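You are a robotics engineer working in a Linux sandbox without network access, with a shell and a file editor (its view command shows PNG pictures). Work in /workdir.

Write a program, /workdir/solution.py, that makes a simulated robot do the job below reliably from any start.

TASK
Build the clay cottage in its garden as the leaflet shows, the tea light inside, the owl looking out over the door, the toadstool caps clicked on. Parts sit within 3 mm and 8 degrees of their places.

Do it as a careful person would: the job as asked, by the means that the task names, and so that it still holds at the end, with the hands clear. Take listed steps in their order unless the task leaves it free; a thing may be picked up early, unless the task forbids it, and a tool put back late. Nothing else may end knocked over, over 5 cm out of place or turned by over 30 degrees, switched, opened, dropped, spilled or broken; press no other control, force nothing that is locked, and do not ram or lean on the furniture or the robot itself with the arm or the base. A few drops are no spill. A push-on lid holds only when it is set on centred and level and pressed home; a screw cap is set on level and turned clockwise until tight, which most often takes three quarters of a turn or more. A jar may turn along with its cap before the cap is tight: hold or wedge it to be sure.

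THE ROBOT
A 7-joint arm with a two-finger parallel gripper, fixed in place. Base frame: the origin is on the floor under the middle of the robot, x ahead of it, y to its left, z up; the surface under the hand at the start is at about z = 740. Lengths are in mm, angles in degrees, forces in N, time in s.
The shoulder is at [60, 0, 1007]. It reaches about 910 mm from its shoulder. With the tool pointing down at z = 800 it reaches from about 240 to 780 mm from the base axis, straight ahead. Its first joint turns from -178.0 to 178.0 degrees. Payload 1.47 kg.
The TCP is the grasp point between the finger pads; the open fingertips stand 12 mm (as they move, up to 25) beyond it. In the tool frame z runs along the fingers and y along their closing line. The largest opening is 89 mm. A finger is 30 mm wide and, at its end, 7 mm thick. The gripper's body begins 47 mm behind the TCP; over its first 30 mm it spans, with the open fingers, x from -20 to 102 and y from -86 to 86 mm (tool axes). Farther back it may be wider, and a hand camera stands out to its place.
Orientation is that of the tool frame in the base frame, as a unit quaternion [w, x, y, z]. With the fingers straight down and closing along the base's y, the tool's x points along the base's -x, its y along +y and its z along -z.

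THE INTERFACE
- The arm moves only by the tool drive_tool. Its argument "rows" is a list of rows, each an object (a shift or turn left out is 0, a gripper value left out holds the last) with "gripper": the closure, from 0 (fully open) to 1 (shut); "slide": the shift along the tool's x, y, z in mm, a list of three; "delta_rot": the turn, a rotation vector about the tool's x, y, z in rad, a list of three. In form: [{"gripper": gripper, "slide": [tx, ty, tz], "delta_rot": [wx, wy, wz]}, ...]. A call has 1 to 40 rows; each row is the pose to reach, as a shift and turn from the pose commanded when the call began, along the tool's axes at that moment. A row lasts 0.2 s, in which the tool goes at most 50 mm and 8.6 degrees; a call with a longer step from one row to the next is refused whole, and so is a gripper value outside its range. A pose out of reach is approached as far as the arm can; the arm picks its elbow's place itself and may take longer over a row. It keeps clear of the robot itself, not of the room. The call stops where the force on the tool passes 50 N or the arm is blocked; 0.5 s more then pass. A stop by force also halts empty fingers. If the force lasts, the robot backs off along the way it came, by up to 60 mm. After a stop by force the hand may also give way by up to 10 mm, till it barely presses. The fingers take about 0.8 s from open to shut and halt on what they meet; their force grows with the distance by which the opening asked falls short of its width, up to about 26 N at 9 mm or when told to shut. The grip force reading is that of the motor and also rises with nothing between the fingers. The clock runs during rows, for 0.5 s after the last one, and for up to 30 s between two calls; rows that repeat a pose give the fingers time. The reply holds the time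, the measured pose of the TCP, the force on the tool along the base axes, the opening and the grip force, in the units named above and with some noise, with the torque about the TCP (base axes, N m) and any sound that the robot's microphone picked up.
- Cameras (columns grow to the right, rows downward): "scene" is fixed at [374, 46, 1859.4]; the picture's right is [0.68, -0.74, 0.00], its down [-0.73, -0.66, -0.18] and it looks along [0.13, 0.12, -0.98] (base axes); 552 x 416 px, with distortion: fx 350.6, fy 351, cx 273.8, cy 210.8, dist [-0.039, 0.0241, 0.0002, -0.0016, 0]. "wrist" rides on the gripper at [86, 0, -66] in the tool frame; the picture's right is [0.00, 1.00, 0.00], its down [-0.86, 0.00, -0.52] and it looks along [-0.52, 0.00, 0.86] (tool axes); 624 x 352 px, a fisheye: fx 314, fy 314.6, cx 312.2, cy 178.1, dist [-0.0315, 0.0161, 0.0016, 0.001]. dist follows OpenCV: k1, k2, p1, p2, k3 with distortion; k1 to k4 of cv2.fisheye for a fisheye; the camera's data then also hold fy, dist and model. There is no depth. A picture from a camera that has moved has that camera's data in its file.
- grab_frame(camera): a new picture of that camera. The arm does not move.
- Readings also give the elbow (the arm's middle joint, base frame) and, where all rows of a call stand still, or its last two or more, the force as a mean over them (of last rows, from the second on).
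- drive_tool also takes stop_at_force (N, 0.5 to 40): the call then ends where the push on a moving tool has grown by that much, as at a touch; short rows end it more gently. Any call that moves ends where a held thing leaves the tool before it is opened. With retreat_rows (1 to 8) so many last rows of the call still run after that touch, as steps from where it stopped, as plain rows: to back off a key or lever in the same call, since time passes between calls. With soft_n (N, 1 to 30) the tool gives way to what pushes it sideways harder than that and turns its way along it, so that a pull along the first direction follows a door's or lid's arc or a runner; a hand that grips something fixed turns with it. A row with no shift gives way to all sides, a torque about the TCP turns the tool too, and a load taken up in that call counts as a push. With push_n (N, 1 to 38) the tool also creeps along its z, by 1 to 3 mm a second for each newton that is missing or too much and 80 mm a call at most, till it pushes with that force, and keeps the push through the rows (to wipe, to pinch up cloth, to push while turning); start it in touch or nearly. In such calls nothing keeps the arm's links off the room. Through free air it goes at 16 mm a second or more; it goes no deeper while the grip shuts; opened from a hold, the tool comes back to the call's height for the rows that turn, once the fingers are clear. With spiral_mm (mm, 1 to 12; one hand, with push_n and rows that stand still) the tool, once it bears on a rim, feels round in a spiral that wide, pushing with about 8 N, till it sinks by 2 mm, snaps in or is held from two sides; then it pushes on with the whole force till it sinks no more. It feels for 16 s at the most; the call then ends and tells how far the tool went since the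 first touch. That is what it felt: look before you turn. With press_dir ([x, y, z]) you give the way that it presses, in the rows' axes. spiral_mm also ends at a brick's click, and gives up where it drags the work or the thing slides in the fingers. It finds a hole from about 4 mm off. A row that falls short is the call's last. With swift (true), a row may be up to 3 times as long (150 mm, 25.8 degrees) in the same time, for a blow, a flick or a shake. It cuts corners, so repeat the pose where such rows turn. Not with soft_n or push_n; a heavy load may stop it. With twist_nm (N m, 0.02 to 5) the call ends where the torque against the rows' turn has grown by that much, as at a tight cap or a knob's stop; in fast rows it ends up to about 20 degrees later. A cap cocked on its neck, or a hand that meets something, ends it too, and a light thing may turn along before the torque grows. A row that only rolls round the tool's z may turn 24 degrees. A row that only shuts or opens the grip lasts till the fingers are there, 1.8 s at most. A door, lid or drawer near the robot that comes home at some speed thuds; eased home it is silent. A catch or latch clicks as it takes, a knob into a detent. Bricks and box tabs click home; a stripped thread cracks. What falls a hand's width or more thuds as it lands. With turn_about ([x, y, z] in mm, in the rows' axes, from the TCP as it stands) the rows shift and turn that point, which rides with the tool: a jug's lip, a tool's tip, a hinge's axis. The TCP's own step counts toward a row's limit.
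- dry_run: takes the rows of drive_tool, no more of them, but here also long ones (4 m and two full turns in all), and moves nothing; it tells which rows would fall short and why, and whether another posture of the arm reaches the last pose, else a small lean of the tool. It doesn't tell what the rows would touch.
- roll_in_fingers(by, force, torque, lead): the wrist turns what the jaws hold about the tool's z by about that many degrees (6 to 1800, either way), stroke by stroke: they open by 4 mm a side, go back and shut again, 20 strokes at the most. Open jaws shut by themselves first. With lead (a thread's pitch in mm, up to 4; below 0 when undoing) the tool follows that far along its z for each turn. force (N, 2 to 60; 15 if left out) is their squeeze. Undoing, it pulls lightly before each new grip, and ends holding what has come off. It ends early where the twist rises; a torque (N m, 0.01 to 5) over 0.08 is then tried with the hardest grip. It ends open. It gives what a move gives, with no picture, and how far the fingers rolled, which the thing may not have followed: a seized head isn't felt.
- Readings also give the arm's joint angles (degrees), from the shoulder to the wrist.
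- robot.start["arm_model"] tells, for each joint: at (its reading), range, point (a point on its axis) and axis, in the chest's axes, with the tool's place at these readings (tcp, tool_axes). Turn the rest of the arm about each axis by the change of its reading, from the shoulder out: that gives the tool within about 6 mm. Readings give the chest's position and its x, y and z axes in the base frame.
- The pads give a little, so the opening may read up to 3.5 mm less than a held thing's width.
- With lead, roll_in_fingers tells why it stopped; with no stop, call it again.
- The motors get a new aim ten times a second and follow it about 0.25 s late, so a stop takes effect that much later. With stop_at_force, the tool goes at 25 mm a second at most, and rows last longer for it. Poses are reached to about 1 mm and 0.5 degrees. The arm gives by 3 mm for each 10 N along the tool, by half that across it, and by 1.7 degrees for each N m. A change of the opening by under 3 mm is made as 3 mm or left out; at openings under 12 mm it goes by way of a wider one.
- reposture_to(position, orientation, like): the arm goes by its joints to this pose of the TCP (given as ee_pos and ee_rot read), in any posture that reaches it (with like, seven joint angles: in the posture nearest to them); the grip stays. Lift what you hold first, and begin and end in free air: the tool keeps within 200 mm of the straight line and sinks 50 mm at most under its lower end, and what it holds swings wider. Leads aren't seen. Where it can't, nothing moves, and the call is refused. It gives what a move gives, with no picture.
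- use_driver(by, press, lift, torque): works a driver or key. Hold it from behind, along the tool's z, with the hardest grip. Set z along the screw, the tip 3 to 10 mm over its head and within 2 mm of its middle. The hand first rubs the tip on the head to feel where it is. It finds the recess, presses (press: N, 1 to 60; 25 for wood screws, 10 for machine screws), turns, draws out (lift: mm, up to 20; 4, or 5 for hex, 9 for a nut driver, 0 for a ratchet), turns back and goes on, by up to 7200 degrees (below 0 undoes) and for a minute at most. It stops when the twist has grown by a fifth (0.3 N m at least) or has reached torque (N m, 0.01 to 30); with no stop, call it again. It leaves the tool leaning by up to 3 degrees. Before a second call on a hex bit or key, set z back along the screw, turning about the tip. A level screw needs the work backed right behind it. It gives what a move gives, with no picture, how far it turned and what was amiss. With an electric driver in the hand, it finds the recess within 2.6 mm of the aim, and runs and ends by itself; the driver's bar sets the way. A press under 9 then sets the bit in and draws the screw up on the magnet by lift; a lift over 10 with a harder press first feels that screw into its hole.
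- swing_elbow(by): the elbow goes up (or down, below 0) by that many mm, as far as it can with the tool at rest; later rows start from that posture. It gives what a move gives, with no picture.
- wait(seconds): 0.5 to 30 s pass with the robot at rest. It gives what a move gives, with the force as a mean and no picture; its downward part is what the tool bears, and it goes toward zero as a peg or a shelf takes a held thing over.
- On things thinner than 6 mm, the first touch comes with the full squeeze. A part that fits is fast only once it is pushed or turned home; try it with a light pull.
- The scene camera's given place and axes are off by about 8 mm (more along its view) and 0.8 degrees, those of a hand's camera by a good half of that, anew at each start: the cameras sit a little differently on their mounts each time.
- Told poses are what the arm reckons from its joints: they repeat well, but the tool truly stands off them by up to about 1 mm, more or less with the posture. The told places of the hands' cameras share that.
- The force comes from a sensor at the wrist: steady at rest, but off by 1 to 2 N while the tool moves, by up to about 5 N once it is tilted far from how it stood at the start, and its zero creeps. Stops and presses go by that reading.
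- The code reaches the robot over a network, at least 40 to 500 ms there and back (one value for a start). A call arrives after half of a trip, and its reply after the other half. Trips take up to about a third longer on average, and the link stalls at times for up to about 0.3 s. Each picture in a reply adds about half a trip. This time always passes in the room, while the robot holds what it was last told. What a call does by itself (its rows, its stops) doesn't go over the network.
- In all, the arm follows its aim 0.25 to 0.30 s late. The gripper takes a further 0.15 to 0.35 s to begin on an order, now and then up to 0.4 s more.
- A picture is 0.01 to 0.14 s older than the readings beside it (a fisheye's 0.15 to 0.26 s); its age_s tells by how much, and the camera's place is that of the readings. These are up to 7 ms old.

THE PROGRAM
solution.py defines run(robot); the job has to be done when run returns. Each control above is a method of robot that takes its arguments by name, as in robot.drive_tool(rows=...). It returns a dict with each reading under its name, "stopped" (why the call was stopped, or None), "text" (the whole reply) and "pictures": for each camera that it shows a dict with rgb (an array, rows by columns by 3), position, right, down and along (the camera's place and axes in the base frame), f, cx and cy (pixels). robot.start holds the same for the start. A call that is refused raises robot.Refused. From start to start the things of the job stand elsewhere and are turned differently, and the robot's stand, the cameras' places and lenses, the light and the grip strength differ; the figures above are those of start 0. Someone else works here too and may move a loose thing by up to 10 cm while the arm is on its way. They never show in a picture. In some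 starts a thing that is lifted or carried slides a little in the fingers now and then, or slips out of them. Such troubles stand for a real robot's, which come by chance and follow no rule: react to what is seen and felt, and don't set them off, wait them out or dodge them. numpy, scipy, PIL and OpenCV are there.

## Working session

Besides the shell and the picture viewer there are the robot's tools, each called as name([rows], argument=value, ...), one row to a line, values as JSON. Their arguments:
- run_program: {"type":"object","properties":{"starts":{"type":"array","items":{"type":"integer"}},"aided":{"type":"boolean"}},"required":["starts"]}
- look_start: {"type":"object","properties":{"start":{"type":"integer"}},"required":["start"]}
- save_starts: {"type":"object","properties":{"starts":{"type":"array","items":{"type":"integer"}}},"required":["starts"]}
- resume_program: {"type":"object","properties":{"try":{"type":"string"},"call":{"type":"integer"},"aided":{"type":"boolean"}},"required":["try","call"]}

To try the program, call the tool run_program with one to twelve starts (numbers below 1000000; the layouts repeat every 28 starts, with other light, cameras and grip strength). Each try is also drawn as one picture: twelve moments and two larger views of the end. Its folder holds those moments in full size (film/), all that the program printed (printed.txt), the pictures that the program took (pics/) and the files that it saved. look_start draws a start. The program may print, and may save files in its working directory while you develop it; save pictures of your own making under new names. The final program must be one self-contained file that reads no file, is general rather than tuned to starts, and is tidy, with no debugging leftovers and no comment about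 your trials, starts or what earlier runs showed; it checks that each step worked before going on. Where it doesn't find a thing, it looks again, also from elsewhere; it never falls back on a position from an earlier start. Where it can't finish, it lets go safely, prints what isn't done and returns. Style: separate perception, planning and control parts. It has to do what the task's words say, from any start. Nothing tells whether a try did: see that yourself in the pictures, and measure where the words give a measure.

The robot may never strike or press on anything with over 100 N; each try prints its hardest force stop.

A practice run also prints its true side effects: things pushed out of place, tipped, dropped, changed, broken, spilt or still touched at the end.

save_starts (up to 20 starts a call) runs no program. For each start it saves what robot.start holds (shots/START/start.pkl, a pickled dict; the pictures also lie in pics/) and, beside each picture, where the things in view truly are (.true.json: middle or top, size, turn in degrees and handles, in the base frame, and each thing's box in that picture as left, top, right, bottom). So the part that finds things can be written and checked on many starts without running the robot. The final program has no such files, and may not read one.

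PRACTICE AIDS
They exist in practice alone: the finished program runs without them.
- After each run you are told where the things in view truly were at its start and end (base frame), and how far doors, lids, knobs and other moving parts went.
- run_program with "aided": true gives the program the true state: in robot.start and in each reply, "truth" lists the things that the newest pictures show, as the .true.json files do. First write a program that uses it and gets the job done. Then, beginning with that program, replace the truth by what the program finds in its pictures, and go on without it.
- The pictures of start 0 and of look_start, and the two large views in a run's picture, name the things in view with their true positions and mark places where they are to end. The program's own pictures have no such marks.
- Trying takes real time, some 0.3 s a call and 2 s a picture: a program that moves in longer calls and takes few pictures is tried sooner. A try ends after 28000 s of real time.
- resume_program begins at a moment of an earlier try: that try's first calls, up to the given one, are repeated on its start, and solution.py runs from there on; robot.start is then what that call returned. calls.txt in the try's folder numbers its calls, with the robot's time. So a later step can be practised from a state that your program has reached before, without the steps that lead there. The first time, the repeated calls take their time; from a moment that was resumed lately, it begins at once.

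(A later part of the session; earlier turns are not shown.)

```bash
cd /workdir && ls -la . src dev /tmp/src_ctx6a && wc -l src/*.py && cat dev/mk.sh dev/hook.py && cat src/a_geometry.py src/b_kit.py
```

```text
.:
total 124
drwxr-xr-x  9 agent agent  4096 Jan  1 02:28 .
drwxr-xr-x 22 root  root   4096 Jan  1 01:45 ..
drwxr-xr-x  2 agent agent  4096 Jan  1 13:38 dev
drwxr-xr-x  2 agent agent  4096 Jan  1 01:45 pics
drwxr-xr-x 62 agent agent  4096 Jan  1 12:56 runs
drwxr-xr-x 30 agent agent  4096 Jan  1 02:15 shots
-rw-r--r--  1 agent agent 87230 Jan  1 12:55 solution.py
drwxr-xr-x  2 agent agent  4096 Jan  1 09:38 src
drwxr-xr-x  3 agent agent  4096 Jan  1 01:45 start0
drwxr-xr-x  2 agent agent  4096 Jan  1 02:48 v

/tmp/src_ctx6a:
total 100
drwxr-xr-x 2 agent agent  4096 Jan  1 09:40 .
drwxrwxrwt 8 root  root   4096 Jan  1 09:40 ..
-rw-r--r-- 1 agent agent  5942 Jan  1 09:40 a_geometry.py
-rw-r--r-- 1 agent agent  9442 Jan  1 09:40 b_kit.py
-rw-r--r-- 1 agent agent 15261 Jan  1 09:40 c_vision.py
-rw-r--r-- 1 agent agent 11087 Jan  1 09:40 d_search.py
-rw-r--r-- 1 agent agent 15952 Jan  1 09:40 e_planning.py
-rw-r--r-- 1 agent agent 26060 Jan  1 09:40 f_control.py

dev:
total 196
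drwxr-xr-x 2 agent agent 4096 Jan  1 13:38 .
drwxr-xr-x 9 agent agent 4096 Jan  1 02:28 ..
-rw-r--r-- 1 agent agent 2506 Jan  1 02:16 base.py
-rw-r--r-- 1 agent agent 2590 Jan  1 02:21 base2.py
-rw-r--r-- 1 agent agent 1515 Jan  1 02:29 cal5.pkl
-rw-r--r-- 1 agent agent  978 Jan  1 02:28 cam_tmp.py
-rw-r--r-- 1 agent agent 1732 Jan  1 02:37 col.py
-rw-r--r-- 1 agent agent 1155 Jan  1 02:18 ex1.py
-rw-r--r-- 1 agent agent 1968 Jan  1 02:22 ex2.py
-rw-r--r-- 1 agent agent  860 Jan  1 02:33 ex3.py
-rw-r--r-- 1 agent agent  549 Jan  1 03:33 extra.py
-rw-r--r-- 1 agent agent 2083 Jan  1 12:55 hook.py
-rw-r--r-- 1 agent agent  596 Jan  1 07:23 leaf.py
-rw-r--r-- 1 agent agent 1654 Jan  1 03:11 lib.py
-rw-r--r-- 1 agent agent 1123 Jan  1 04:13 m2a.py
-rw-r--r-- 1 agent agent 1901 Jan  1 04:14 m2b.py
-rw-r--r-- 1 agent agent  913 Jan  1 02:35 m_fing.py
-rw-r--r-- 1 agent agent 2344 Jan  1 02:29 m_plate.py
-rw-r--r-- 1 agent agent 1963 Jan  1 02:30 m_rack.py
-rw-r--r-- 1 agent agent 4016 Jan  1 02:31 m_small.py
-rw-r--r-- 1 agent agent 2778 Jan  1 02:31 m_small2.py
-rwxr-xr-x 1 agent agent  131 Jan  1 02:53 mk.sh
-rw-r--r-- 1 agent agent 4312 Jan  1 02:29 mod.py
-rw-r--r-- 1 agent agent 2675 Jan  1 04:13 mod2.py
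-rw-r--r-- 1 agent agent  855 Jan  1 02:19 mont.py
-rw-r--r-- 1 agent agent 1887 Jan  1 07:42 probe.py
-rw-r--r-- 1 agent agent  314 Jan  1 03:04 q1.py
-rw-r--r-- 1 agent agent  621 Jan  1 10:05 q10.py
-rw-r--r-- 1 agent agent  625 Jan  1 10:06 q11.py
-rw-r--r-- 1 agent agent  465 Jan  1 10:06 q12.py
-rw-r--r-- 1 agent agent 1071 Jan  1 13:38 q13.py
-rw-r--r-- 1 agent agent  687 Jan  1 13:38 q14.py
-rw-r--r-- 1 agent agent  310 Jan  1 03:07 q2.py
-rw-r--r-- 1 agent agent  266 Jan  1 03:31 q3.py
-rw-r--r-- 1 agent agent 1403 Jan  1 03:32 q4.py
-rw-r--r-- 1 agent agent  340 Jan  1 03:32 q5.py
-rw-r--r-- 1 agent agent  797 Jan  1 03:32 q6.py
-rw-r--r-- 1 agent agent  471 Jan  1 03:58 q7.py
-rw-r--r-- 1 agent agent  386 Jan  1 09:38 q8.py
-rw-r--r-- 1 agent agent  955 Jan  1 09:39 q9.py
-rw-r--r-- 1 agent agent 1200 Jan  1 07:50 rl.py
-rw-r--r-- 1 agent agent 2937 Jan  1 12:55 sm.py
-rw-r--r-- 1 agent agent  940 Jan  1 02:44 t2.py
-rw-r--r-- 1 agent agent 1018 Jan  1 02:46 t3.py
-rw-r--r-- 1 agent agent  408 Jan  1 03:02 t4.py
-rw-r--r-- 1 agent agent 2032 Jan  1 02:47 t_find.py
-rw-r--r-- 1 agent agent 2066 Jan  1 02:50 t_find2.py
-rw-r--r-- 1 agent agent 1907 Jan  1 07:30 t_plan.py

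src:
total 100
drwxr-xr-x 2 agent agent  4096 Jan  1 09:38 .
drwxr-xr-x 9 agent agent  4096 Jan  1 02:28 ..
-rw-r--r-- 1 agent agent  5942 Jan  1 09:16 a_geometry.py
-rw-r--r-- 1 agent agent  9560 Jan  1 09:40 b_kit.py
-rw-r--r-- 1 agent agent 15261 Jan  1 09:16 c_vision.py
-rw-r--r-- 1 agent agent 11087 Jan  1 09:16 d_search.py
-rw-r--r-- 1 agent agent 15033 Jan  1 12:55 e_planning.py
-rw-r--r-- 1 agent agent 28264 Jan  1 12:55 f_control.py
  158 src/a_geometry.py
  199 src/b_kit.py
  294 src/c_vision.py
  215 src/d_search.py
  294 src/e_planning.py
  613 src/f_control.py
 1773 total
#!/bin/bash
cd /workdir && cat src/*.py dev/hook.py > solution.py && python3 -c "import ast;ast.parse(open('solution.py').read())"


# ---- development hooks (not part of the final program)
import pickle as _pickle, time as _time, traceback as _tb
np.set_printoptions(precision=2, suppress=True, linewidth=200)
_LOG = {"views": [], "fits": [], "moves": []}
_OUT = open("notes.txt", "w")
_STATE = {"calls": 0, "t": 0}
def note(*a, reply=None):
    if reply is not None:
        if reply.get("heard"): note("heard", reply["heard"])
        return
    print("[%d]" % _STATE["calls"], *a, file=_OUT, flush=True)
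class _Spy:
    def __init__(self, robot):
        self._r = robot; self.start = robot.start; self.Refused = robot.Refused
    def __getattr__(self, name):
        f = getattr(self._r, name)
        def call(**k):
            o = f(**k); _STATE["calls"] += 1
            if name == "grab_frame":
                _LOG["views"].append(dict(o["pictures"]["wrist"], truth=o.get("truth"), call=_STATE["calls"]))
            else:
                _LOG["moves"].append((_STATE["calls"], name, k, {x: y for x, y in o.items() if x not in ("pictures", "truth")}))
            return o
        return call
_fit_body = fit_body
_view = Camera.view
def _v(self):
    v = _view(self); v.index = len(_LOG["views"]) - 1
    _LOG["views"][-1].update(opening=self.arm.opening, tool=self.arm.pose.copy(), correction=self.correction.copy()); return v
Camera.view = _v
def fit_body(views, body, others, sigmas, spans=None, frame=None):
    f = _fit_body(views, body, others, sigmas, spans, frame)
    if len(views) == 1:
        _LOG["fits"].append(dict(view=views[0].index, name=body.name, pose=body.pose, others=[(o.name, o.pose) for o in others],
                                 hand=[(o.name, o.pose) for o in views[0].hand[1:]], sigmas=sigmas, spans=spans, frame=frame, fit=f.pose, score=f.score, count=f.count))
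    return f
_run = run
def run(robot):
    t = _time.process_time()
    try:
        _run(_Spy(robot))
    except Exception:
        note(_tb.format_exc()); print(_tb.format_exc()[-600:])
    finally:
        note("cpu %.0f s" % (_time.process_time() - t))
        _pickle.dump(_LOG, open("log.pkl", "wb"))
"""Builds the clay cottage night light in its garden, in the order of the leaflet."""
import contextlib
import functools
import itertools
from dataclasses import dataclass, field

import cv2
import numpy as np
from scipy import ndimage
from scipy.spatial import ConvexHull
from scipy.spatial.transform import Rotation

# ======================================================================================
# Geometry. Poses are 4 x 4 matrices; lengths are in mm and angles in degrees.
# ======================================================================================

TABLE_Z = 740.0


def shift(x=0.0, y=0.0, z=0.0):
    pose = np.eye(4)
    pose[:3, 3] = x, y, z
    return pose


def turn(x=0.0, y=0.0, z=0.0):
    """The pose of a rotation vector."""
    pose = np.eye(4)
    pose[:3, :3] = Rotation.from_rotvec([x, y, z], degrees=True).as_matrix()
    return pose


def step(delta):
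    """The pose of a shift (first three numbers) and a rotation vector (last three)."""
    return shift(*delta[:3]) @ turn(*delta[3:])


def difference(a, b):
    """The six numbers for which a @ step(...) is b."""
    relative = inverse(a) @ b
    return np.r_[relative[:3, 3], Rotation.from_matrix(relative[:3, :3]).as_rotvec(degrees=True)]


def inverse(pose):
    return np.linalg.inv(pose)


def apply(pose, points):
    return np.asarray(points, float) @ pose[:3, :3].T + pose[:3, 3]


def on_table(x, y, yaw=0.0):
    return shift(x, y, TABLE_Z) @ turn(z=yaw)


def raised(pose, height):
    return shift(z=height) @ pose


def yaw_of(pose):
    return np.degrees(np.arctan2(pose[1, 0] - pose[0, 1], pose[0, 0] + pose[1, 1]))


def tilt_of(pose):
    return np.degrees(np.arccos(np.clip(pose[2, 2], -1, 1)))


def wrap(angle):
    return (angle + 180) % 360 - 180


def unit(vectors):
    return vectors / (np.linalg.norm(vectors, axis=-1, keepdims=True) + 1e-12)


def box(x, y, z):
    """The corners of a box; each argument is a pair of limits, or a width about zero."""
    return np.array(list(itertools.product(*[v if np.ndim(v) else (-v / 2, v / 2) for v in (x, y, z)])), float)


def lathe(profile, at=(0, 0), sides=24):
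    """The points of a solid turned about z, from pairs of diameter and height."""
    angles = np.arange(sides) * 2 * np.pi / sides
    return np.array([(at[0] + d / 2 * np.cos(a), at[1] + d / 2 * np.sin(a), z) for d, z in profile for a in angles])


def slab(outline, y):
    """The points of an outline in x and z, drawn out between two values of y."""
    return np.array([(x, side, z) for x, z in outline for side in y], float)


def oval(middle, size):
    """The points of an ellipsoid."""
    ball = lathe([(np.cos(a), np.sin(a) / 2) for a in np.radians([-80, -55, -28, 0, 28, 55, 80])], sides=14)
    return ball * size + middle


class Shape:
    """A union of coloured convex solids, each given by its corner points."""

    CREASE = np.cos(np.radians(32))

    def __init__(self, *solids, spacing=2.0):
        self.solids, self.spacing = solids, spacing
        planes, colours, samples = [], [], []
        for points, colour in solids:
            hull = ConvexHull(points)
            _, first = np.unique(hull.equations.round(4), axis=0, return_index=True)
            planes.append(hull.equations[first])
            colours += [colour] * len(first)
            samples += self._edge_samples(hull, spacing)
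        self.first_plane = np.cumsum([0] + [len(p) for p in planes[:-1]])
        self.solid_of = np.repeat(np.arange(len(planes)), [len(p) for p in planes])
        self.planes = np.vstack(planes)
        self.colours = np.array(colours, float)
        self.points, self.tangents, self.left, self.right = np.array(samples).transpose(1, 0, 2)
        self.corners = np.vstack([points for points, _ in solids])
        self.low, self.high = self.corners.min(0), self.corners.max(0)
        self.middle = (self.low + self.high) / 2
        self.radius = np.linalg.norm(self.corners - self.middle, axis=1).max()

    @staticmethod
    def _edge_samples(hull, spacing):
        samples = []
        normals = hull.equations[:, :3]
        for facet, corners in enumerate(hull.simplices):
            for k, other in enumerate(hull.neighbors[facet]):
                if other > facet and normals[facet] @ normals[other] < 0.9999:
                    a, b = hull.points[np.delete(corners, k)]
                    count = max(1, round(np.linalg.norm(b - a) / spacing))
                    samples += [(a + (b - a) * (i + 0.5) / count, unit(b - a), normals[facet], normals[other])
                                for i in range(count)]
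        return samples

    def edges_from(self, eye):
        """Points and tangents of the creases and outlines that face an eye."""
        sight = eye - self.points
        left, right = (sight * self.left).sum(1) > 0, (sight * self.right).sum(1) > 0
        keep = (left != right) | (left & ((self.left * self.right).sum(1) < self.CREASE))
        return self.points[keep], self.tangents[keep]

    def cast(self, eye, rays):
        """For each ray from an eye, the distance to the first face that it meets and that face."""
        slope = rays @ self.planes[:, :3].T
        slope[slope == 0] = 1e-12
        reach = -(self.planes[:, :3] @ eye + self.planes[:, 3]) / slope
        entering = np.where(slope < 0, reach, -np.inf)
        enter = np.maximum.reduceat(entering, self.first_plane, axis=1)
        leave = np.minimum.reduceat(np.where(slope > 0, reach, np.inf), self.first_plane, axis=1)
        enter[(enter > leave) | (enter < 0)] = np.inf
        solid = enter.argmin(1)
        return enter.min(1), np.where(self.solid_of == solid[:, None], entering, -np.inf).argmax(1)

    def distance(self, points):
        """How far each point is outside the shape, at least; below zero inside."""
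        outside = points @ self.planes[:, :3].T + self.planes[:, 3]
        return np.maximum.reduceat(outside, self.first_plane, axis=1).min(1)

# ======================================================================================
# The kit. Each shape stands on z = 0; the fronts of the plate, the gables and the owl face -y.
# ======================================================================================

TABLE_COLOUR = (128, 116, 106)
GRASS, GROOVE, FIR, HOLE = (130, 173, 101), (60, 88, 46), (56, 104, 74), (20, 25, 15)
CREAM, WHITE, STONE, PAPER = (236, 228, 204), (228, 228, 224), (160, 158, 155), (225, 220, 210)
DOWEL, OAK, BEAM, AMBER = (200, 175, 130), (175, 142, 100), (85, 58, 38), (225, 175, 60)
TILE, RED, CLAY, FEATHER, BLUE = (185, 76, 63), (205, 70, 62), (200, 130, 92), (172, 110, 72), (62, 100, 175)

PLATE_TOP, GROOVE_FLOOR, RACK_FLOOR = 14.0, 4.0, 6.0
HOUSE, TRUNK = (-42.0, 24.0), (72.0, 42.0)
STEMS, FENCE_SLOTS = ((52.0, -22.0), (96.0, -14.0)), ((-58.0, -74.0), (28.0, -74.0))
GABLE_OFFSET, WALL_OFFSET, RIDGE_PEG_OFFSET, RIDGE_TOP = 42.0, 40.0, 36.0, 76.5
RACK_PITCH, RACK_DEPTH = 52.0, 8.0


def peg(at, bottom, top):
    return lathe([(6, bottom), (6, top - 1.5), (3.5, top)], at, 12), DOWEL


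def arch(width, height, y):
    top = [(width / 2 * np.cos(a), height - width / 2 * (1 - np.sin(a))) for a in np.linspace(0, np.pi, 9)]
    return slab(top + [(-width / 2, 0), (width / 2, 0)], y)


def window(diameter, height, y):
    angles = np.arange(16) * np.pi / 8
    return slab(np.c_[np.cos(angles), np.sin(angles)] * diameter / 2 + (0, height), y), BEAM


def plate_shape():
    """Grooves and hollows are drawn on as dark patches, and a lighter one stands for each stepping stone."""
    corners = [(sx * (95 + 30 * np.cos(a)), sy * (62 + 30 * np.sin(a)), z) for sx in (-1, 1) for sy in (-1, 1)
               for a in np.linspace(0, np.pi / 2, 6) for z in (0, PLATE_TOP)]
    skin = (PLATE_TOP - 1, PLATE_TOP + 0.05)
    x, y = HOUSE
    hollows = [box(101.2, 10.2, skin) + (x, y + side * GABLE_OFFSET, 0) for side in (-1, 1)]
    hollows += [box(10.2, 2 * GABLE_OFFSET, skin) + (x + side * WALL_OFFSET, y, 0) for side in (-1, 1)]
    hollows += [box(29.2, 14.2, skin) + (x, y - GABLE_OFFSET, 0), lathe([(39.4, z) for z in skin], HOUSE)]
    hollows += [box(63.4, 15.4, skin) + (*slot, 0) for slot in FENCE_SLOTS]
    stone = lathe([(1, PLATE_TOP - 1), (1, PLATE_TOP + 0.3)]) * (18, 12, 1)
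    solids = [(np.array(corners), GRASS)] + [(hollow, GROOVE) for hollow in hollows]
    solids += [(apply(shift(x, y) @ turn(z=angle), stone), (185, 180, 170))
               for x, y, angle in ((-40, -34, 0), (-26, -48, -20), (-15, -62, 0))]
    solids += [(lathe([(19.6, PLATE_TOP), (16, 30)], TRUNK), (100, 65, 50)), peg(TRUNK, 30, 80)]
    for stem in STEMS:
        solids += [(lathe([(16, PLATE_TOP), (13.2, 32)], stem), (215, 210, 195)), peg(stem, 32, 39)]
    return Shape(*solids)


def rack_shape():
    cuts = [-18, -7.25, 7.25] + [k * RACK_PITCH + side * 5.2 for k in range(1, 5) for side in (-1, 1)] + [226]
    return Shape((box(70, (-18, 226), (0, RACK_FLOOR)), OAK),
                 *[(box(70, span, (0, 14)), OAK) for span in zip(cuts[::2], cuts[1::2])])


def gable_shape(*openings):
    solids = [(slab([(-50, 0), (50, 0), (50, 72), (0, 112), (-50, 72)], (-4.5, 4.5)), CREAM)]
    for side in (-1, 1):
        solids += [(box((side * a, side * b), (0, 9.3), (12, 68)), CREAM) for a, b in ((30.8, 34.9), (45.1, 49.3))]
    return Shape(*solids, *openings)


def roof_shape():
    def layer(side, low, high, y):
        return slab([(side * 62, low), (side * 62, high), (0, low + 49.6), (0, high + 49.6)], y)

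    solids = [(box(15.6, 109, (57, RIDGE_TOP)), TILE)]
    for side in (-1, 1):
        solids += [(layer(side, 8.5, 14.8, (-54.5, 54.5)), TILE),
                   (box(7.4, 7.4, (RIDGE_TOP, 85.8)) + (0, side * RIDGE_PEG_OFFSET, 0), DOWEL)]
        solids += [(layer(side, 0, 8.5, (end * 47.8, end * 54.5)), BEAM) for end in (-1, 1)]
    return Shape(*solids)


def owl_shape():
    solids = [(lathe([(21.4, 0), (21.4, 18), (19.6, 26), (19, 30), (18, 34.7)]), FEATHER),
              (oval((0, -9.8, 17), (13.4, 3, 11.5)), (215, 205, 185))]
    for side in (-1, 1):
        solids += [(lathe([(5.8, 33.7), (4.7, 38), (1.5, 41)], (side * 7.3, 0), 10), FEATHER),
                   (oval((side * 4.5, -8.4, 30.3), (8.2, 3, 8.2)), WHITE),
                   (oval((side * 10.7, 1, 17), (3, 12.2, 16.3)), (110, 65, 40))]
    return Shape(*solids, spacing=1.5)


def fence_shape():
    picket = slab([(-4.6, 10), (4.6, 10), (4.6, 35.8), (0, 42), (-4.6, 35.8)], (-2.9, 2.9))
    return Shape((box(62, 14, (0, 10.5)), WHITE), (box(48, 4.5, (16, 23)), WHITE),
                 *[(picket + (12 * k, 0, 0), WHITE) for k in range(-2, 3)])


def turned_shape(profile, colour, *extras):
    return Shape((lathe(profile, sides=32), colour), *extras, spacing=1.5)


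def bore(top):
    return lathe([(7.2, top - 1), (7.2, top + 0.05)], sides=16), HOLE


SHAPES = {
    "plate": plate_shape(),
    "rack": rack_shape(),
    "leaflet": Shape((apply(shift(z=3) @ turn(x=-30), box(420, (0, 2), (0, 297))), PAPER), spacing=6),
    "door": Shape((arch(28, 54, (-6.5, 6.5)), BLUE), spacing=1.5),
    "side wall": Shape((box(73.6, 9, (0, 72)), CREAM), window(29, 44, (-4.6, 4.6))),
    "doorway gable": gable_shape(window(22.3, 80, (-4.6, 0)), (arch(30.6, 55.4, (-4.6, 4.6)), (100, 88, 72))),
    "window gable": gable_shape(window(30, 48, (-4.6, 0))),
    "roof": roof_shape(),
    "owl": owl_shape(),
    "fence": fence_shape(),
    "chimney": Shape((box(22, 22, (0, 26)), STONE), (box(26, 26, (26, 30)), STONE), peg((0, 0), 30, 39), spacing=1.5),
    "tea light": turned_shape([(37, 0), (37, 19)], WHITE,
                              (lathe([(4.5, 19), (8.7, 25), (6, 30.5), (1, 36)], sides=12), AMBER)),
    "chimney pot": turned_shape([(16, 0), (16, 16)], CLAY, bore(16)),
    "large tier": turned_shape([(54, 0), (54, 9), (18, 20)], FIR, bore(20)),
    "medium tier": turned_shape([(44, 0), (44, 9), (18, 20)], FIR, bore(20)),
    "small tier": turned_shape([(32, 0), (32, 10), (2, 34)], FIR),
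    "cap": turned_shape([(30, 0), (30, 8.2), (27.6, 11), (23, 13.8), (16, 16), (2, 17.6)], RED),
}

# The smallest turn about z after which a part looks the same.
ROUND = 15
SYMMETRY = {"plate": 360, "rack": 360, "leaflet": 360, "doorway gable": 360, "window gable": 360, "owl": 360,
            "door": 180, "side wall": 180, "roof": 180, "fence": 180, "chimney": 90, "tea light": ROUND,
            "chimney pot": ROUND, "large tier": ROUND, "medium tier": ROUND, "small tier": ROUND, "cap": ROUND}

FULL_OPENING, TAKING_GAP, RELEASE_GAP = 88.0, 7.0, 3.5


@dataclass
class Hold:
    """Two faces for the pads: their distance, the heights that the pads cover, the turns of the hand about the part,
    and its offsets along the faces, which have a length."""
    width: float
    lowest: float
    span: float
    headings: tuple = (0,)
    cost: float = 0.0
    offsets: tuple = (0,)
    length: float = 0.0


HOLDS = {
    "door": [Hold(13, 34, 18)],
    "tea light": [Hold(37, 10, 9)],
    "doorway gable": [Hold(9, 87, 20, (0, 180))],
    "window gable": [Hold(9, 87, 20, (0, 180))],
    "side wall": [Hold(9, 54, 18)],
    "roof": [Hold(15.6, 60, 16, (90,)), Hold(79.4, 77.5, 8, cost=8)],
    "owl": [Hold(21.4, 8, 18, (0, 180)), Hold(24, 8, 18, (90, 270))],
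    "chimney": [Hold(26, 14, 16)],
    "chimney pot": [Hold(16, 3, 13)],
    "large tier": [Hold(54, 1.5, 7.5)],
    "medium tier": [Hold(44, 1.5, 7.5)],
    "small tier": [Hold(32, 1.5, 8.5)],
    "fence": [Hold(5.8, 18, 18, (0,), 0, (0, -12, 12, -21, 21), 57), Hold(57.2, 16, 18, (90,), 1, (0, -9, 9), 5),
              Hold(57.2, 27, 9, (90,), 2, (0, -6, 6, -12, 12), 5), Hold(55.7, 26, 10, (70, 110), 8)],
    "cap": [Hold(30, 1.5, 6.5)],
}


@dataclass(eq=False)
class Seat:
    """A part's place in the frame of what it sits on.

    The part first meets its guides at depth above that place; well beside it, it lands at the height of ledge.
    """
    name: str
    host: str
    depth: float
    ledge: float
    pose: np.ndarray
    clicks: bool = False


# In the leaflet's order.
SEATS = [
    Seat("tea light", "plate", 10, 10, shift(*HOUSE, GROOVE_FLOOR)),
    Seat("door", "plate", 10, 10, shift(*HOUSE, GROOVE_FLOOR) @ shift(y=-GABLE_OFFSET)),
    Seat("doorway gable", "plate", 54, 10, shift(*HOUSE, GROOVE_FLOOR) @ shift(y=-GABLE_OFFSET)),
    Seat("window gable", "plate", 10, 10, shift(*HOUSE, GROOVE_FLOOR) @ shift(y=GABLE_OFFSET) @ turn(z=180)),
    *[Seat("side wall", "plate", 84, 68, shift(*HOUSE, GROOVE_FLOOR) @ shift(side * WALL_OFFSET) @ turn(z=90))
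      for side in (-1, 1)],
    Seat("roof", "plate", 10, 8.5, shift(*HOUSE, 58.4)),
    Seat("owl", "roof", 9.5, 9.5, shift(0, -RIDGE_PEG_OFFSET, RIDGE_TOP)),
    Seat("chimney", "roof", 9.5, 9.5, shift(0, RIDGE_PEG_OFFSET, RIDGE_TOP)),
    Seat("chimney pot", "chimney", 9, 9, shift(z=30)),
    Seat("large tier", "plate", 50, 50, shift(*TRUNK, 30)),
    Seat("medium tier", "plate", 30, 30, shift(*TRUNK, 50)),
    Seat("small tier", "plate", 10, 10, shift(*TRUNK, 70)),
    *[Seat("cap", "plate", 7, 7, shift(*stem, 32), clicks=True) for stem in STEMS],
    *[Seat("fence", "plate", 10, 10, shift(*slot, GROOVE_FLOOR)) for slot in FENCE_SLOTS],
]
RACKED = [("door", 0), ("side wall", 1), ("side wall", 2), ("doorway gable", 3), ("window gable", 4)]

# In the order in which they are looked for: what is easy to tell comes first.
PARTS = ["roof", "large tier", "medium tier", "small tier", "tea light", "fence", "cap", "owl", "chimney pot",
         "chimney", "door", "doorway gable", "window gable", "side wall"]
```

```bash
cd /workdir && cat src/e_planning.py
```

```text
# ======================================================================================
# Planning: the arm's reach, room for the hand, grips and routes.
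# ======================================================================================

SHOULDER = np.array([60.0, 0.0, 1007.0])
UPPER_ARM, FOREARM, WRIST_LENGTH, WRIST_OFFSET = 297.7, 351.2, 246.8, 76.0
LEAST_STRETCH, FULL_STRETCH, COLUMN_RADIUS = 160.0, 642.0, 100.0
TOOL_DOWN = turn(y=180)
LEANS = (0, 3, -3, 8, -8, 16, -16, 24, -24, 32, -32, 40, -40, 48, -48)
HOVER, CRUISING_HEIGHT, TURN_PER_ROW, STAGING_COST = 18.0, 130.0, 7.5, 5.0


class Posture:
    """How the arm stands for each of some tool poses, with its elbow up."""

    def __init__(self, poses):
        tcp, sideways, axis = poses[:, :3, 3] - SHOULDER, poses[:, :3, 0], poses[:, :3, 2]
        outward = unit(tcp - (tcp * axis).sum(1, keepdims=True) * axis)
        wrist = tcp - WRIST_LENGTH * axis - WRIST_OFFSET * outward
        stretch = np.linalg.norm(wrist, axis=1, keepdims=True)
        along = (UPPER_ARM ** 2 + stretch ** 2 - FOREARM ** 2) / (2 * stretch)
        upward = unit((0, 0, 1) - wrist * wrist[:, 2:] / stretch ** 2)
        elbow = wrist * along / stretch + upward * np.sqrt(np.maximum(UPPER_ARM ** 2 - along ** 2, 0))
        self.links = SHOULDER + np.stack([elbow + share * (wrist - elbow) for share in np.linspace(0, 1, 6)], 1)
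        self.twist = np.degrees(np.arctan2((np.cross(outward, sideways) * axis).sum(1), (outward * sideways).sum(1)))
        self.stretch = stretch[:, 0]
        self.reserve = np.minimum(FULL_STRETCH - self.stretch, np.hypot(*wrist[:, :2].T) - LEAST_STRETCH)


def fingertip(opening):
    """How far the fingertips stand beyond the TCP."""
    return np.sqrt(55 ** 2 - (opening / 2 - 9) ** 2) - 29.9


def finger_solids(opening):
    """Each finger is a pad, a rib and two links, given here outwards from the pad's face and back from its tip."""
    knuckle = 54 - 0.14 * opening
    linkage = [(0, 39), (13.5, 39), (28, 53), (knuckle, 60), (knuckle, 73), (knuckle - 10, 95), (0, 95)]
    solids = [box(32, (0, 7.5), (0, 45)), box(20, (0, 13.5), (10, 45)), box(34, (0, 15), (38, 80)),
              slab(linkage, (-10, 10))[:, (1, 0, 2)]]
    return [(solid + (0, opening / 2, -fingertip(opening))) * (1, side, -1) for solid in solids for side in (-1, 1)]


def surface(corners, spacing):
    """Points all over a convex solid."""
    points = [corners]
    for triangle in corners[ConvexHull(corners).simplices]:
        count = int(2 * np.linalg.norm(np.ptp(triangle, axis=0)) / spacing) + 1
        shares = np.array([(i, j, count - i - j) for i in range(count + 1) for j in range(count + 1 - i)])
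        points.append(shares @ triangle / count)
    points = np.vstack(points)
    outermost = points[np.argsort(-np.linalg.norm(points - corners.mean(0), axis=1))]
    return outermost[np.unique(np.floor(outermost / spacing), axis=0, return_index=True)[1]]


@functools.lru_cache
def housing_points():
    """The gripper's body, its camera, its connector, its flange and the wrist."""
    solids = [np.vstack([box(42, 90, (-47, -46)), box(44, 100, (-60, -55)), box(60, 100, (-110, -100))]),
              box((20, 114), 76, (-100, -44)), box((-56, 0), 39, (-138, -80)),
              lathe([(78, -165), (78, -105)]), lathe([(102, -290), (102, -160)])]
    return np.vstack([surface(solid, 10) for solid in solids])


@functools.lru_cache
def hand_points(opening):
    """Points all over the hand, in the tool frame."""
    return np.vstack([surface(solid, 6) for solid in finger_solids(opening)] + [housing_points()])


class Terrain:
    """The heights of the bodies on the table. What clears it also clears it from any higher place."""

    MARGINS = (1, 3, 6, 12)
    LINK_RADIUS = 64

    def __init__(self, bodies):
        patches = [body.relief for body in bodies] or [(np.zeros(2, int), np.zeros((1, 1), np.float32))]
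        self.origin = np.min([corner for corner, _ in patches], 0) - self.LINK_RADIUS
        far = np.max([corner + heights.shape for corner, heights in patches], 0) + self.LINK_RADIUS
        ground = np.zeros(far - self.origin, np.float32)
        for corner, heights in patches:
            x, y = corner - self.origin
            area = ground[x:x + heights.shape[0], y:y + heights.shape[1]]
            np.maximum(area, heights, out=area)
        self.layers = np.stack([self._widen(ground, margin, cv2.MORPH_ELLIPSE) for margin in self.MARGINS], -1)
        self.link_layer = self._widen(ground, self.LINK_RADIUS, cv2.MORPH_RECT)

    @staticmethod
    def _widen(ground, margin, outline):
        cells = 2 * int(np.ceil(margin / CELL)) + 1
        widened = cv2.dilate(ground, cv2.getStructuringElement(outline, (cells, cells)))
        return widened + margin * (widened > TABLE_Z + PLATE_TOP + 1)

    def _cells(self, points):
        cells = np.rint(points[..., :2] / CELL).astype(int) - self.origin
        return tuple(np.clip(cells[..., i], 0, self.link_layer.shape[i] - 1) for i in (0, 1))

    def room(self, poses, points):
        """For each pose, the widest margin by which points that ride with it clear the bodies; 0 if by none."""
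        result = []
        for pose in poses:
            world = apply(pose, points)
            clear = (world[:, 2:] >= self.layers[self._cells(world)]).all(0)
            free = world[:, 2].min() > TABLE_Z + 0.5 and np.hypot(*(world - SHOULDER)[:, :2].T).min() > COLUMN_RADIUS
            result.append(max(np.array(self.MARGINS) * clear) * free)
        return np.array(result)

    def admits(self, posture, slack=0):
        """For each pose of a posture, whether the arm reaches it with its forearm clear."""
        floor = np.maximum(self.link_layer[self._cells(posture.links)], TABLE_Z + self.LINK_RADIUS)
        return (posture.reserve > -slack) & (posture.links[..., 2] >= floor).all(1)


def pose_costs(poses, lift, terrain, points):
    """How awkward it is to bring the hand straight down by lift to each pose; infinite where it can't be done."""
    poses = np.asarray(poses)
    below, above = Posture(poses), Posture(raised(poses, lift))
    able = np.flatnonzero(terrain.admits(below) & (above.reserve > 0))
    room, twist = terrain.room(poses[able], points), np.abs(below.twist[able])
    costs = np.full(len(poses), np.inf)
    costs[able] = (np.where(room > 0, 12 / np.maximum(room, 1) - 1, np.inf)
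                   + np.maximum(20 - above.reserve[able], 0) / 8 + np.maximum(twist - 155, 0) / 8 + twist / 400)
    return costs


@dataclass
class Grip:
    """A way to hold a part: the tool's pose in the part's frame, the width there, and what speaks against it."""
    tool: np.ndarray
    width: float
    depth: float
    cost: float

    def opening(self, gap):
        return min(self.width + 2 * gap, FULL_OPENING)


@functools.lru_cache
def grips_of(name):
    """The fingers come from above, or lean about their closing line with a corner of the pad leading."""
    grips, shape = [], SHAPES[name]
    for hold in HOLDS[name]:
        for heading, offset, lean in itertools.product(hold.headings, hold.offsets, LEANS):
            sine, cosine = abs(np.sin(np.radians(lean))), np.cos(np.radians(lean))
            from_side = min(16, hold.span / 4 / max(sine, 1e-6))
            from_tip = (hold.span / 2 - from_side * sine) / cosine
            aside = np.sign(lean) * (16 - from_side)
            tool = (turn(z=heading) @ shift(offset, 0, hold.lowest + hold.span / 2) @ turn(y=lean) @ TOOL_DOWN
                    @ shift(x=aside, z=from_tip - fingertip(hold.width)))
            on_pads = abs(offset - aside) < hold.length / 2 + 10 or not offset
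            if on_pads and shape.distance(apply(tool, hand_points(hold.width + 4))).min() > 0:
                cost = hold.cost + abs(lean) / 8 + abs(offset) / 8
                grips.append(Grip(tool, hold.width, shape.high[2] - hold.lowest, cost))
    return sorted(grips, key=lambda grip: grip.cost)


@dataclass
class Transfer:
    """A grip, the part's poses where it is taken and set down, and how far the pads tip it over as they close."""
    grip: Grip
    source: np.ndarray
    target: np.ndarray
    tip: float
    opening: float
    cost: float

    def tool_at(self, pose):
        return pose @ turn(x=self.tip) @ self.grip.tool


def alike(name, pose):
    """All the poses in which a part looks as it does in this one."""
    return [pose @ turn(z=angle) for angle in range(0, 360, SYMMETRY[name])]


def plan_transfer(part, targets, depth, terrain, tips=(0,)):
    """The least awkward way to bring a part down by depth into one of the target poses, or None."""
    sources = alike(part.name, part.pose)
    targets = [pose for target in targets for pose in alike(part.name, target)]
    best = None
    for tip, grip in itertools.product(tips, grips_of(part.name)):
        cost = grip.cost + abs(tip)
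        if best and cost >= best.cost:
            continue
        opening = grip.opening(TAKING_GAP + abs(np.sin(np.radians(tip))) * part.shape.high[2])
        taking = pose_costs([pose @ turn(x=tip) @ grip.tool for pose in sources], grip.depth, terrain, hand_points(opening))
        if np.isfinite(taking.min()):
            setting = pose_costs([pose @ grip.tool for pose in targets], depth + HOVER, terrain,
                                 hand_points(grip.opening(RELEASE_GAP)))
            cost += taking.min() + setting.min()
            if cost < (best.cost if best else np.inf):
                best = Transfer(grip, sources[taking.argmin()], targets[setting.argmin()], tip, opening, cost)
    return best


def plan_staging(part, places, target, depth, terrain, tips):
    """The first half of a transfer by way of a free place on the table, with the cost of both halves; or None."""
    for x, y, _ in places:
        poses = [on_table(x, y, yaw) for yaw in range(0, SYMMETRY[part.name], 30)]
        first = plan_transfer(part, poses, 0, terrain, tips)
        second = first and plan_transfer(part.at(first.target), [target], depth, terrain)
        if second:
            first.cost += second.cost + STAGING_COST
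            return first
    return None


def plan_press(part, terrain):
    """The tool's pose with its shut fingertips on top of a part, or None."""
    top = part.pose @ shift(z=part.shape.high[2])
    options = list(itertools.product(range(0, 360, 15), (0, 8, -8, 16, -16)))
    poses = [top @ turn(z=heading) @ turn(y=lean) @ TOOL_DOWN @ shift(z=-fingertip(0)) for heading, lean in options]
    costs = pose_costs(poses, HOVER, terrain, hand_points(0)) + [abs(lean) / 2 for _, lean in options]
    return poses[costs.argmin()] if np.isfinite(costs.min()) else None


def azimuth_of(point):
    return np.degrees(np.arctan2(*(point - SHOULDER)[1::-1]))


def from_polar(azimuth, radius, z, lean_x, lean_y, twist):
    """A tool pose from its place about the shoulder, its lean there, and its twist."""
    return (shift(*SHOULDER[:2]) @ turn(z=azimuth) @ shift(radius, 0, z) @ turn(lean_x, lean_y) @ turn(x=180)
            @ turn(z=twist))


def to_polar(pose, wrist_angle):
    """The numbers for from_polar; the twist is counted on the same side of the wrist's stop as wrist_angle."""
    azimuth = azimuth_of(pose[:3, 3])
    local = turn(z=-azimuth) @ shift(*-SHOULDER[:2]) @ pose
    lean = unit(np.cross((0, 0, -1), local[:3, 2])) * (180 - tilt_of(local))
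    twist = yaw_of(turn(x=180) @ turn(*-lean) @ local)
    return np.array([azimuth, local[0, 3], local[2, 3], *lean[:2], wrist_angle + wrap(twist - wrist_angle)])


def within_reach(pose):
    """The pose, drawn in towards the shoulder if the arm is too short for it."""
    inward = unit((SHOULDER - pose[:3, 3]) * (1, 1, 0))
    for _ in range(6):
        pose = shift(*inward * max(Posture(pose[None]).stretch[0] - FULL_STRETCH, 0)) @ pose
    return pose


def rise(pose, top):
    """The way straight up from a pose, as far as the arm's length allows."""
    heights = np.linspace(0, top - pose[2, 3], int((top - pose[2, 3]) / 15) + 2)[1:]
    return [pose] + [within_reach(raised(pose, height)) for height in heights]


def plan_route(start, wrist_angle, goal, terrain, points):
    """Three legs, up, round the shoulder and down, on which points that ride with the tool stay clear; or None."""
    hanging = max(pose[2, 3] - apply(pose, points)[:, 2].min() for pose in (start, goal))
    distance = np.linalg.norm(goal[:2, 3] - start[:2, 3])
    lowest = max(start[2, 3], goal[2, 3], TABLE_Z + hanging + min(distance, CRUISING_HEIGHT))
    for extra, detour in itertools.product((0, 25, 60, 110, 170, 250), (0, 100, 200)):
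        up, down = rise(start, lowest + extra), rise(goal, lowest + extra)[::-1]
        first, last = to_polar(up[-1], wrist_angle), to_polar(down[0], Posture(goal[None]).twist[0])
        shares = np.linspace(0, 1, int(max(np.abs(last - first) * (1, 0.1, 0.1, 0.5, 0.5, 0.25)) + detour / 5) + 2)
        across = np.array([within_reach(from_polar(*first + share * (last - first) - (0, bulge, 0, 0, 0, 0)))
                           for share, bulge in zip(shares, detour * np.sin(np.pi * shares))])
        if terrain.admits(Posture(across), slack=1).all() and terrain.room(across, points).min() >= 12:
            return [up, list(across), down]
    return None


def plan_look(point, distance, like, mount, terrain, points):
    """A tool pose from which the camera sees a point, near to a distance and to the orientation of like; or None."""
    azimuth, options = azimuth_of(point), []
    for yaw, lean, farther, aside in itertools.product(range(-180, 180, 30), (0, 12, 24, 36, -15), (0, 30, 70, 130),
                                                       (4, 14, -4)):
        pose = turn(z=azimuth) @ turn(y=-lean) @ turn(z=yaw - azimuth) @ like
        pose[:3, 3] += point - apply(pose @ mount @ turn(x=aside), (0, 0, distance + farther))
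        if (pose @ mount)[2, 2] < -0.45:
            options.append((abs(yaw) / 15 + abs(lean) / 6 + farther / 30 + abs(aside - 4) / 12, pose))
    poses = np.array([pose for _, pose in sorted(options, key=lambda option: option[0])])
    posture = Posture(poses)
    for pose in poses[terrain.admits(posture) & (np.abs(posture.twist) < 177)]:
        if terrain.room([pose], points)[0] >= 6:
            return pose
    return None


def timed(path, speed):
    """One pose for each row along a path, with a gentle start and end; speed is in mm a row."""
    steps = [difference(a, b) for a, b in zip(path, path[1:])]
    rows = [max(np.linalg.norm(s[:3]) / speed, np.linalg.norm(s[3:]) / TURN_PER_ROW, 1e-6) for s in steps]
    marks, ramp = np.r_[0, np.cumsum(rows)], 3
    count = int(np.ceil(marks[-1])) + min(ramp, int(3 * marks[-1]))
    pace = np.minimum(np.minimum(np.arange(1, count + 1), np.arange(count, 0, -1)), ramp)
    places = np.interp(np.cumsum(pace) / pace.sum() * marks[-1], marks, np.arange(len(path)))
    indices = np.minimum(places.astype(int), len(steps) - 1)
    return [path[k] @ step(steps[k] * (place - k)) for k, place in zip(indices, places)]
```

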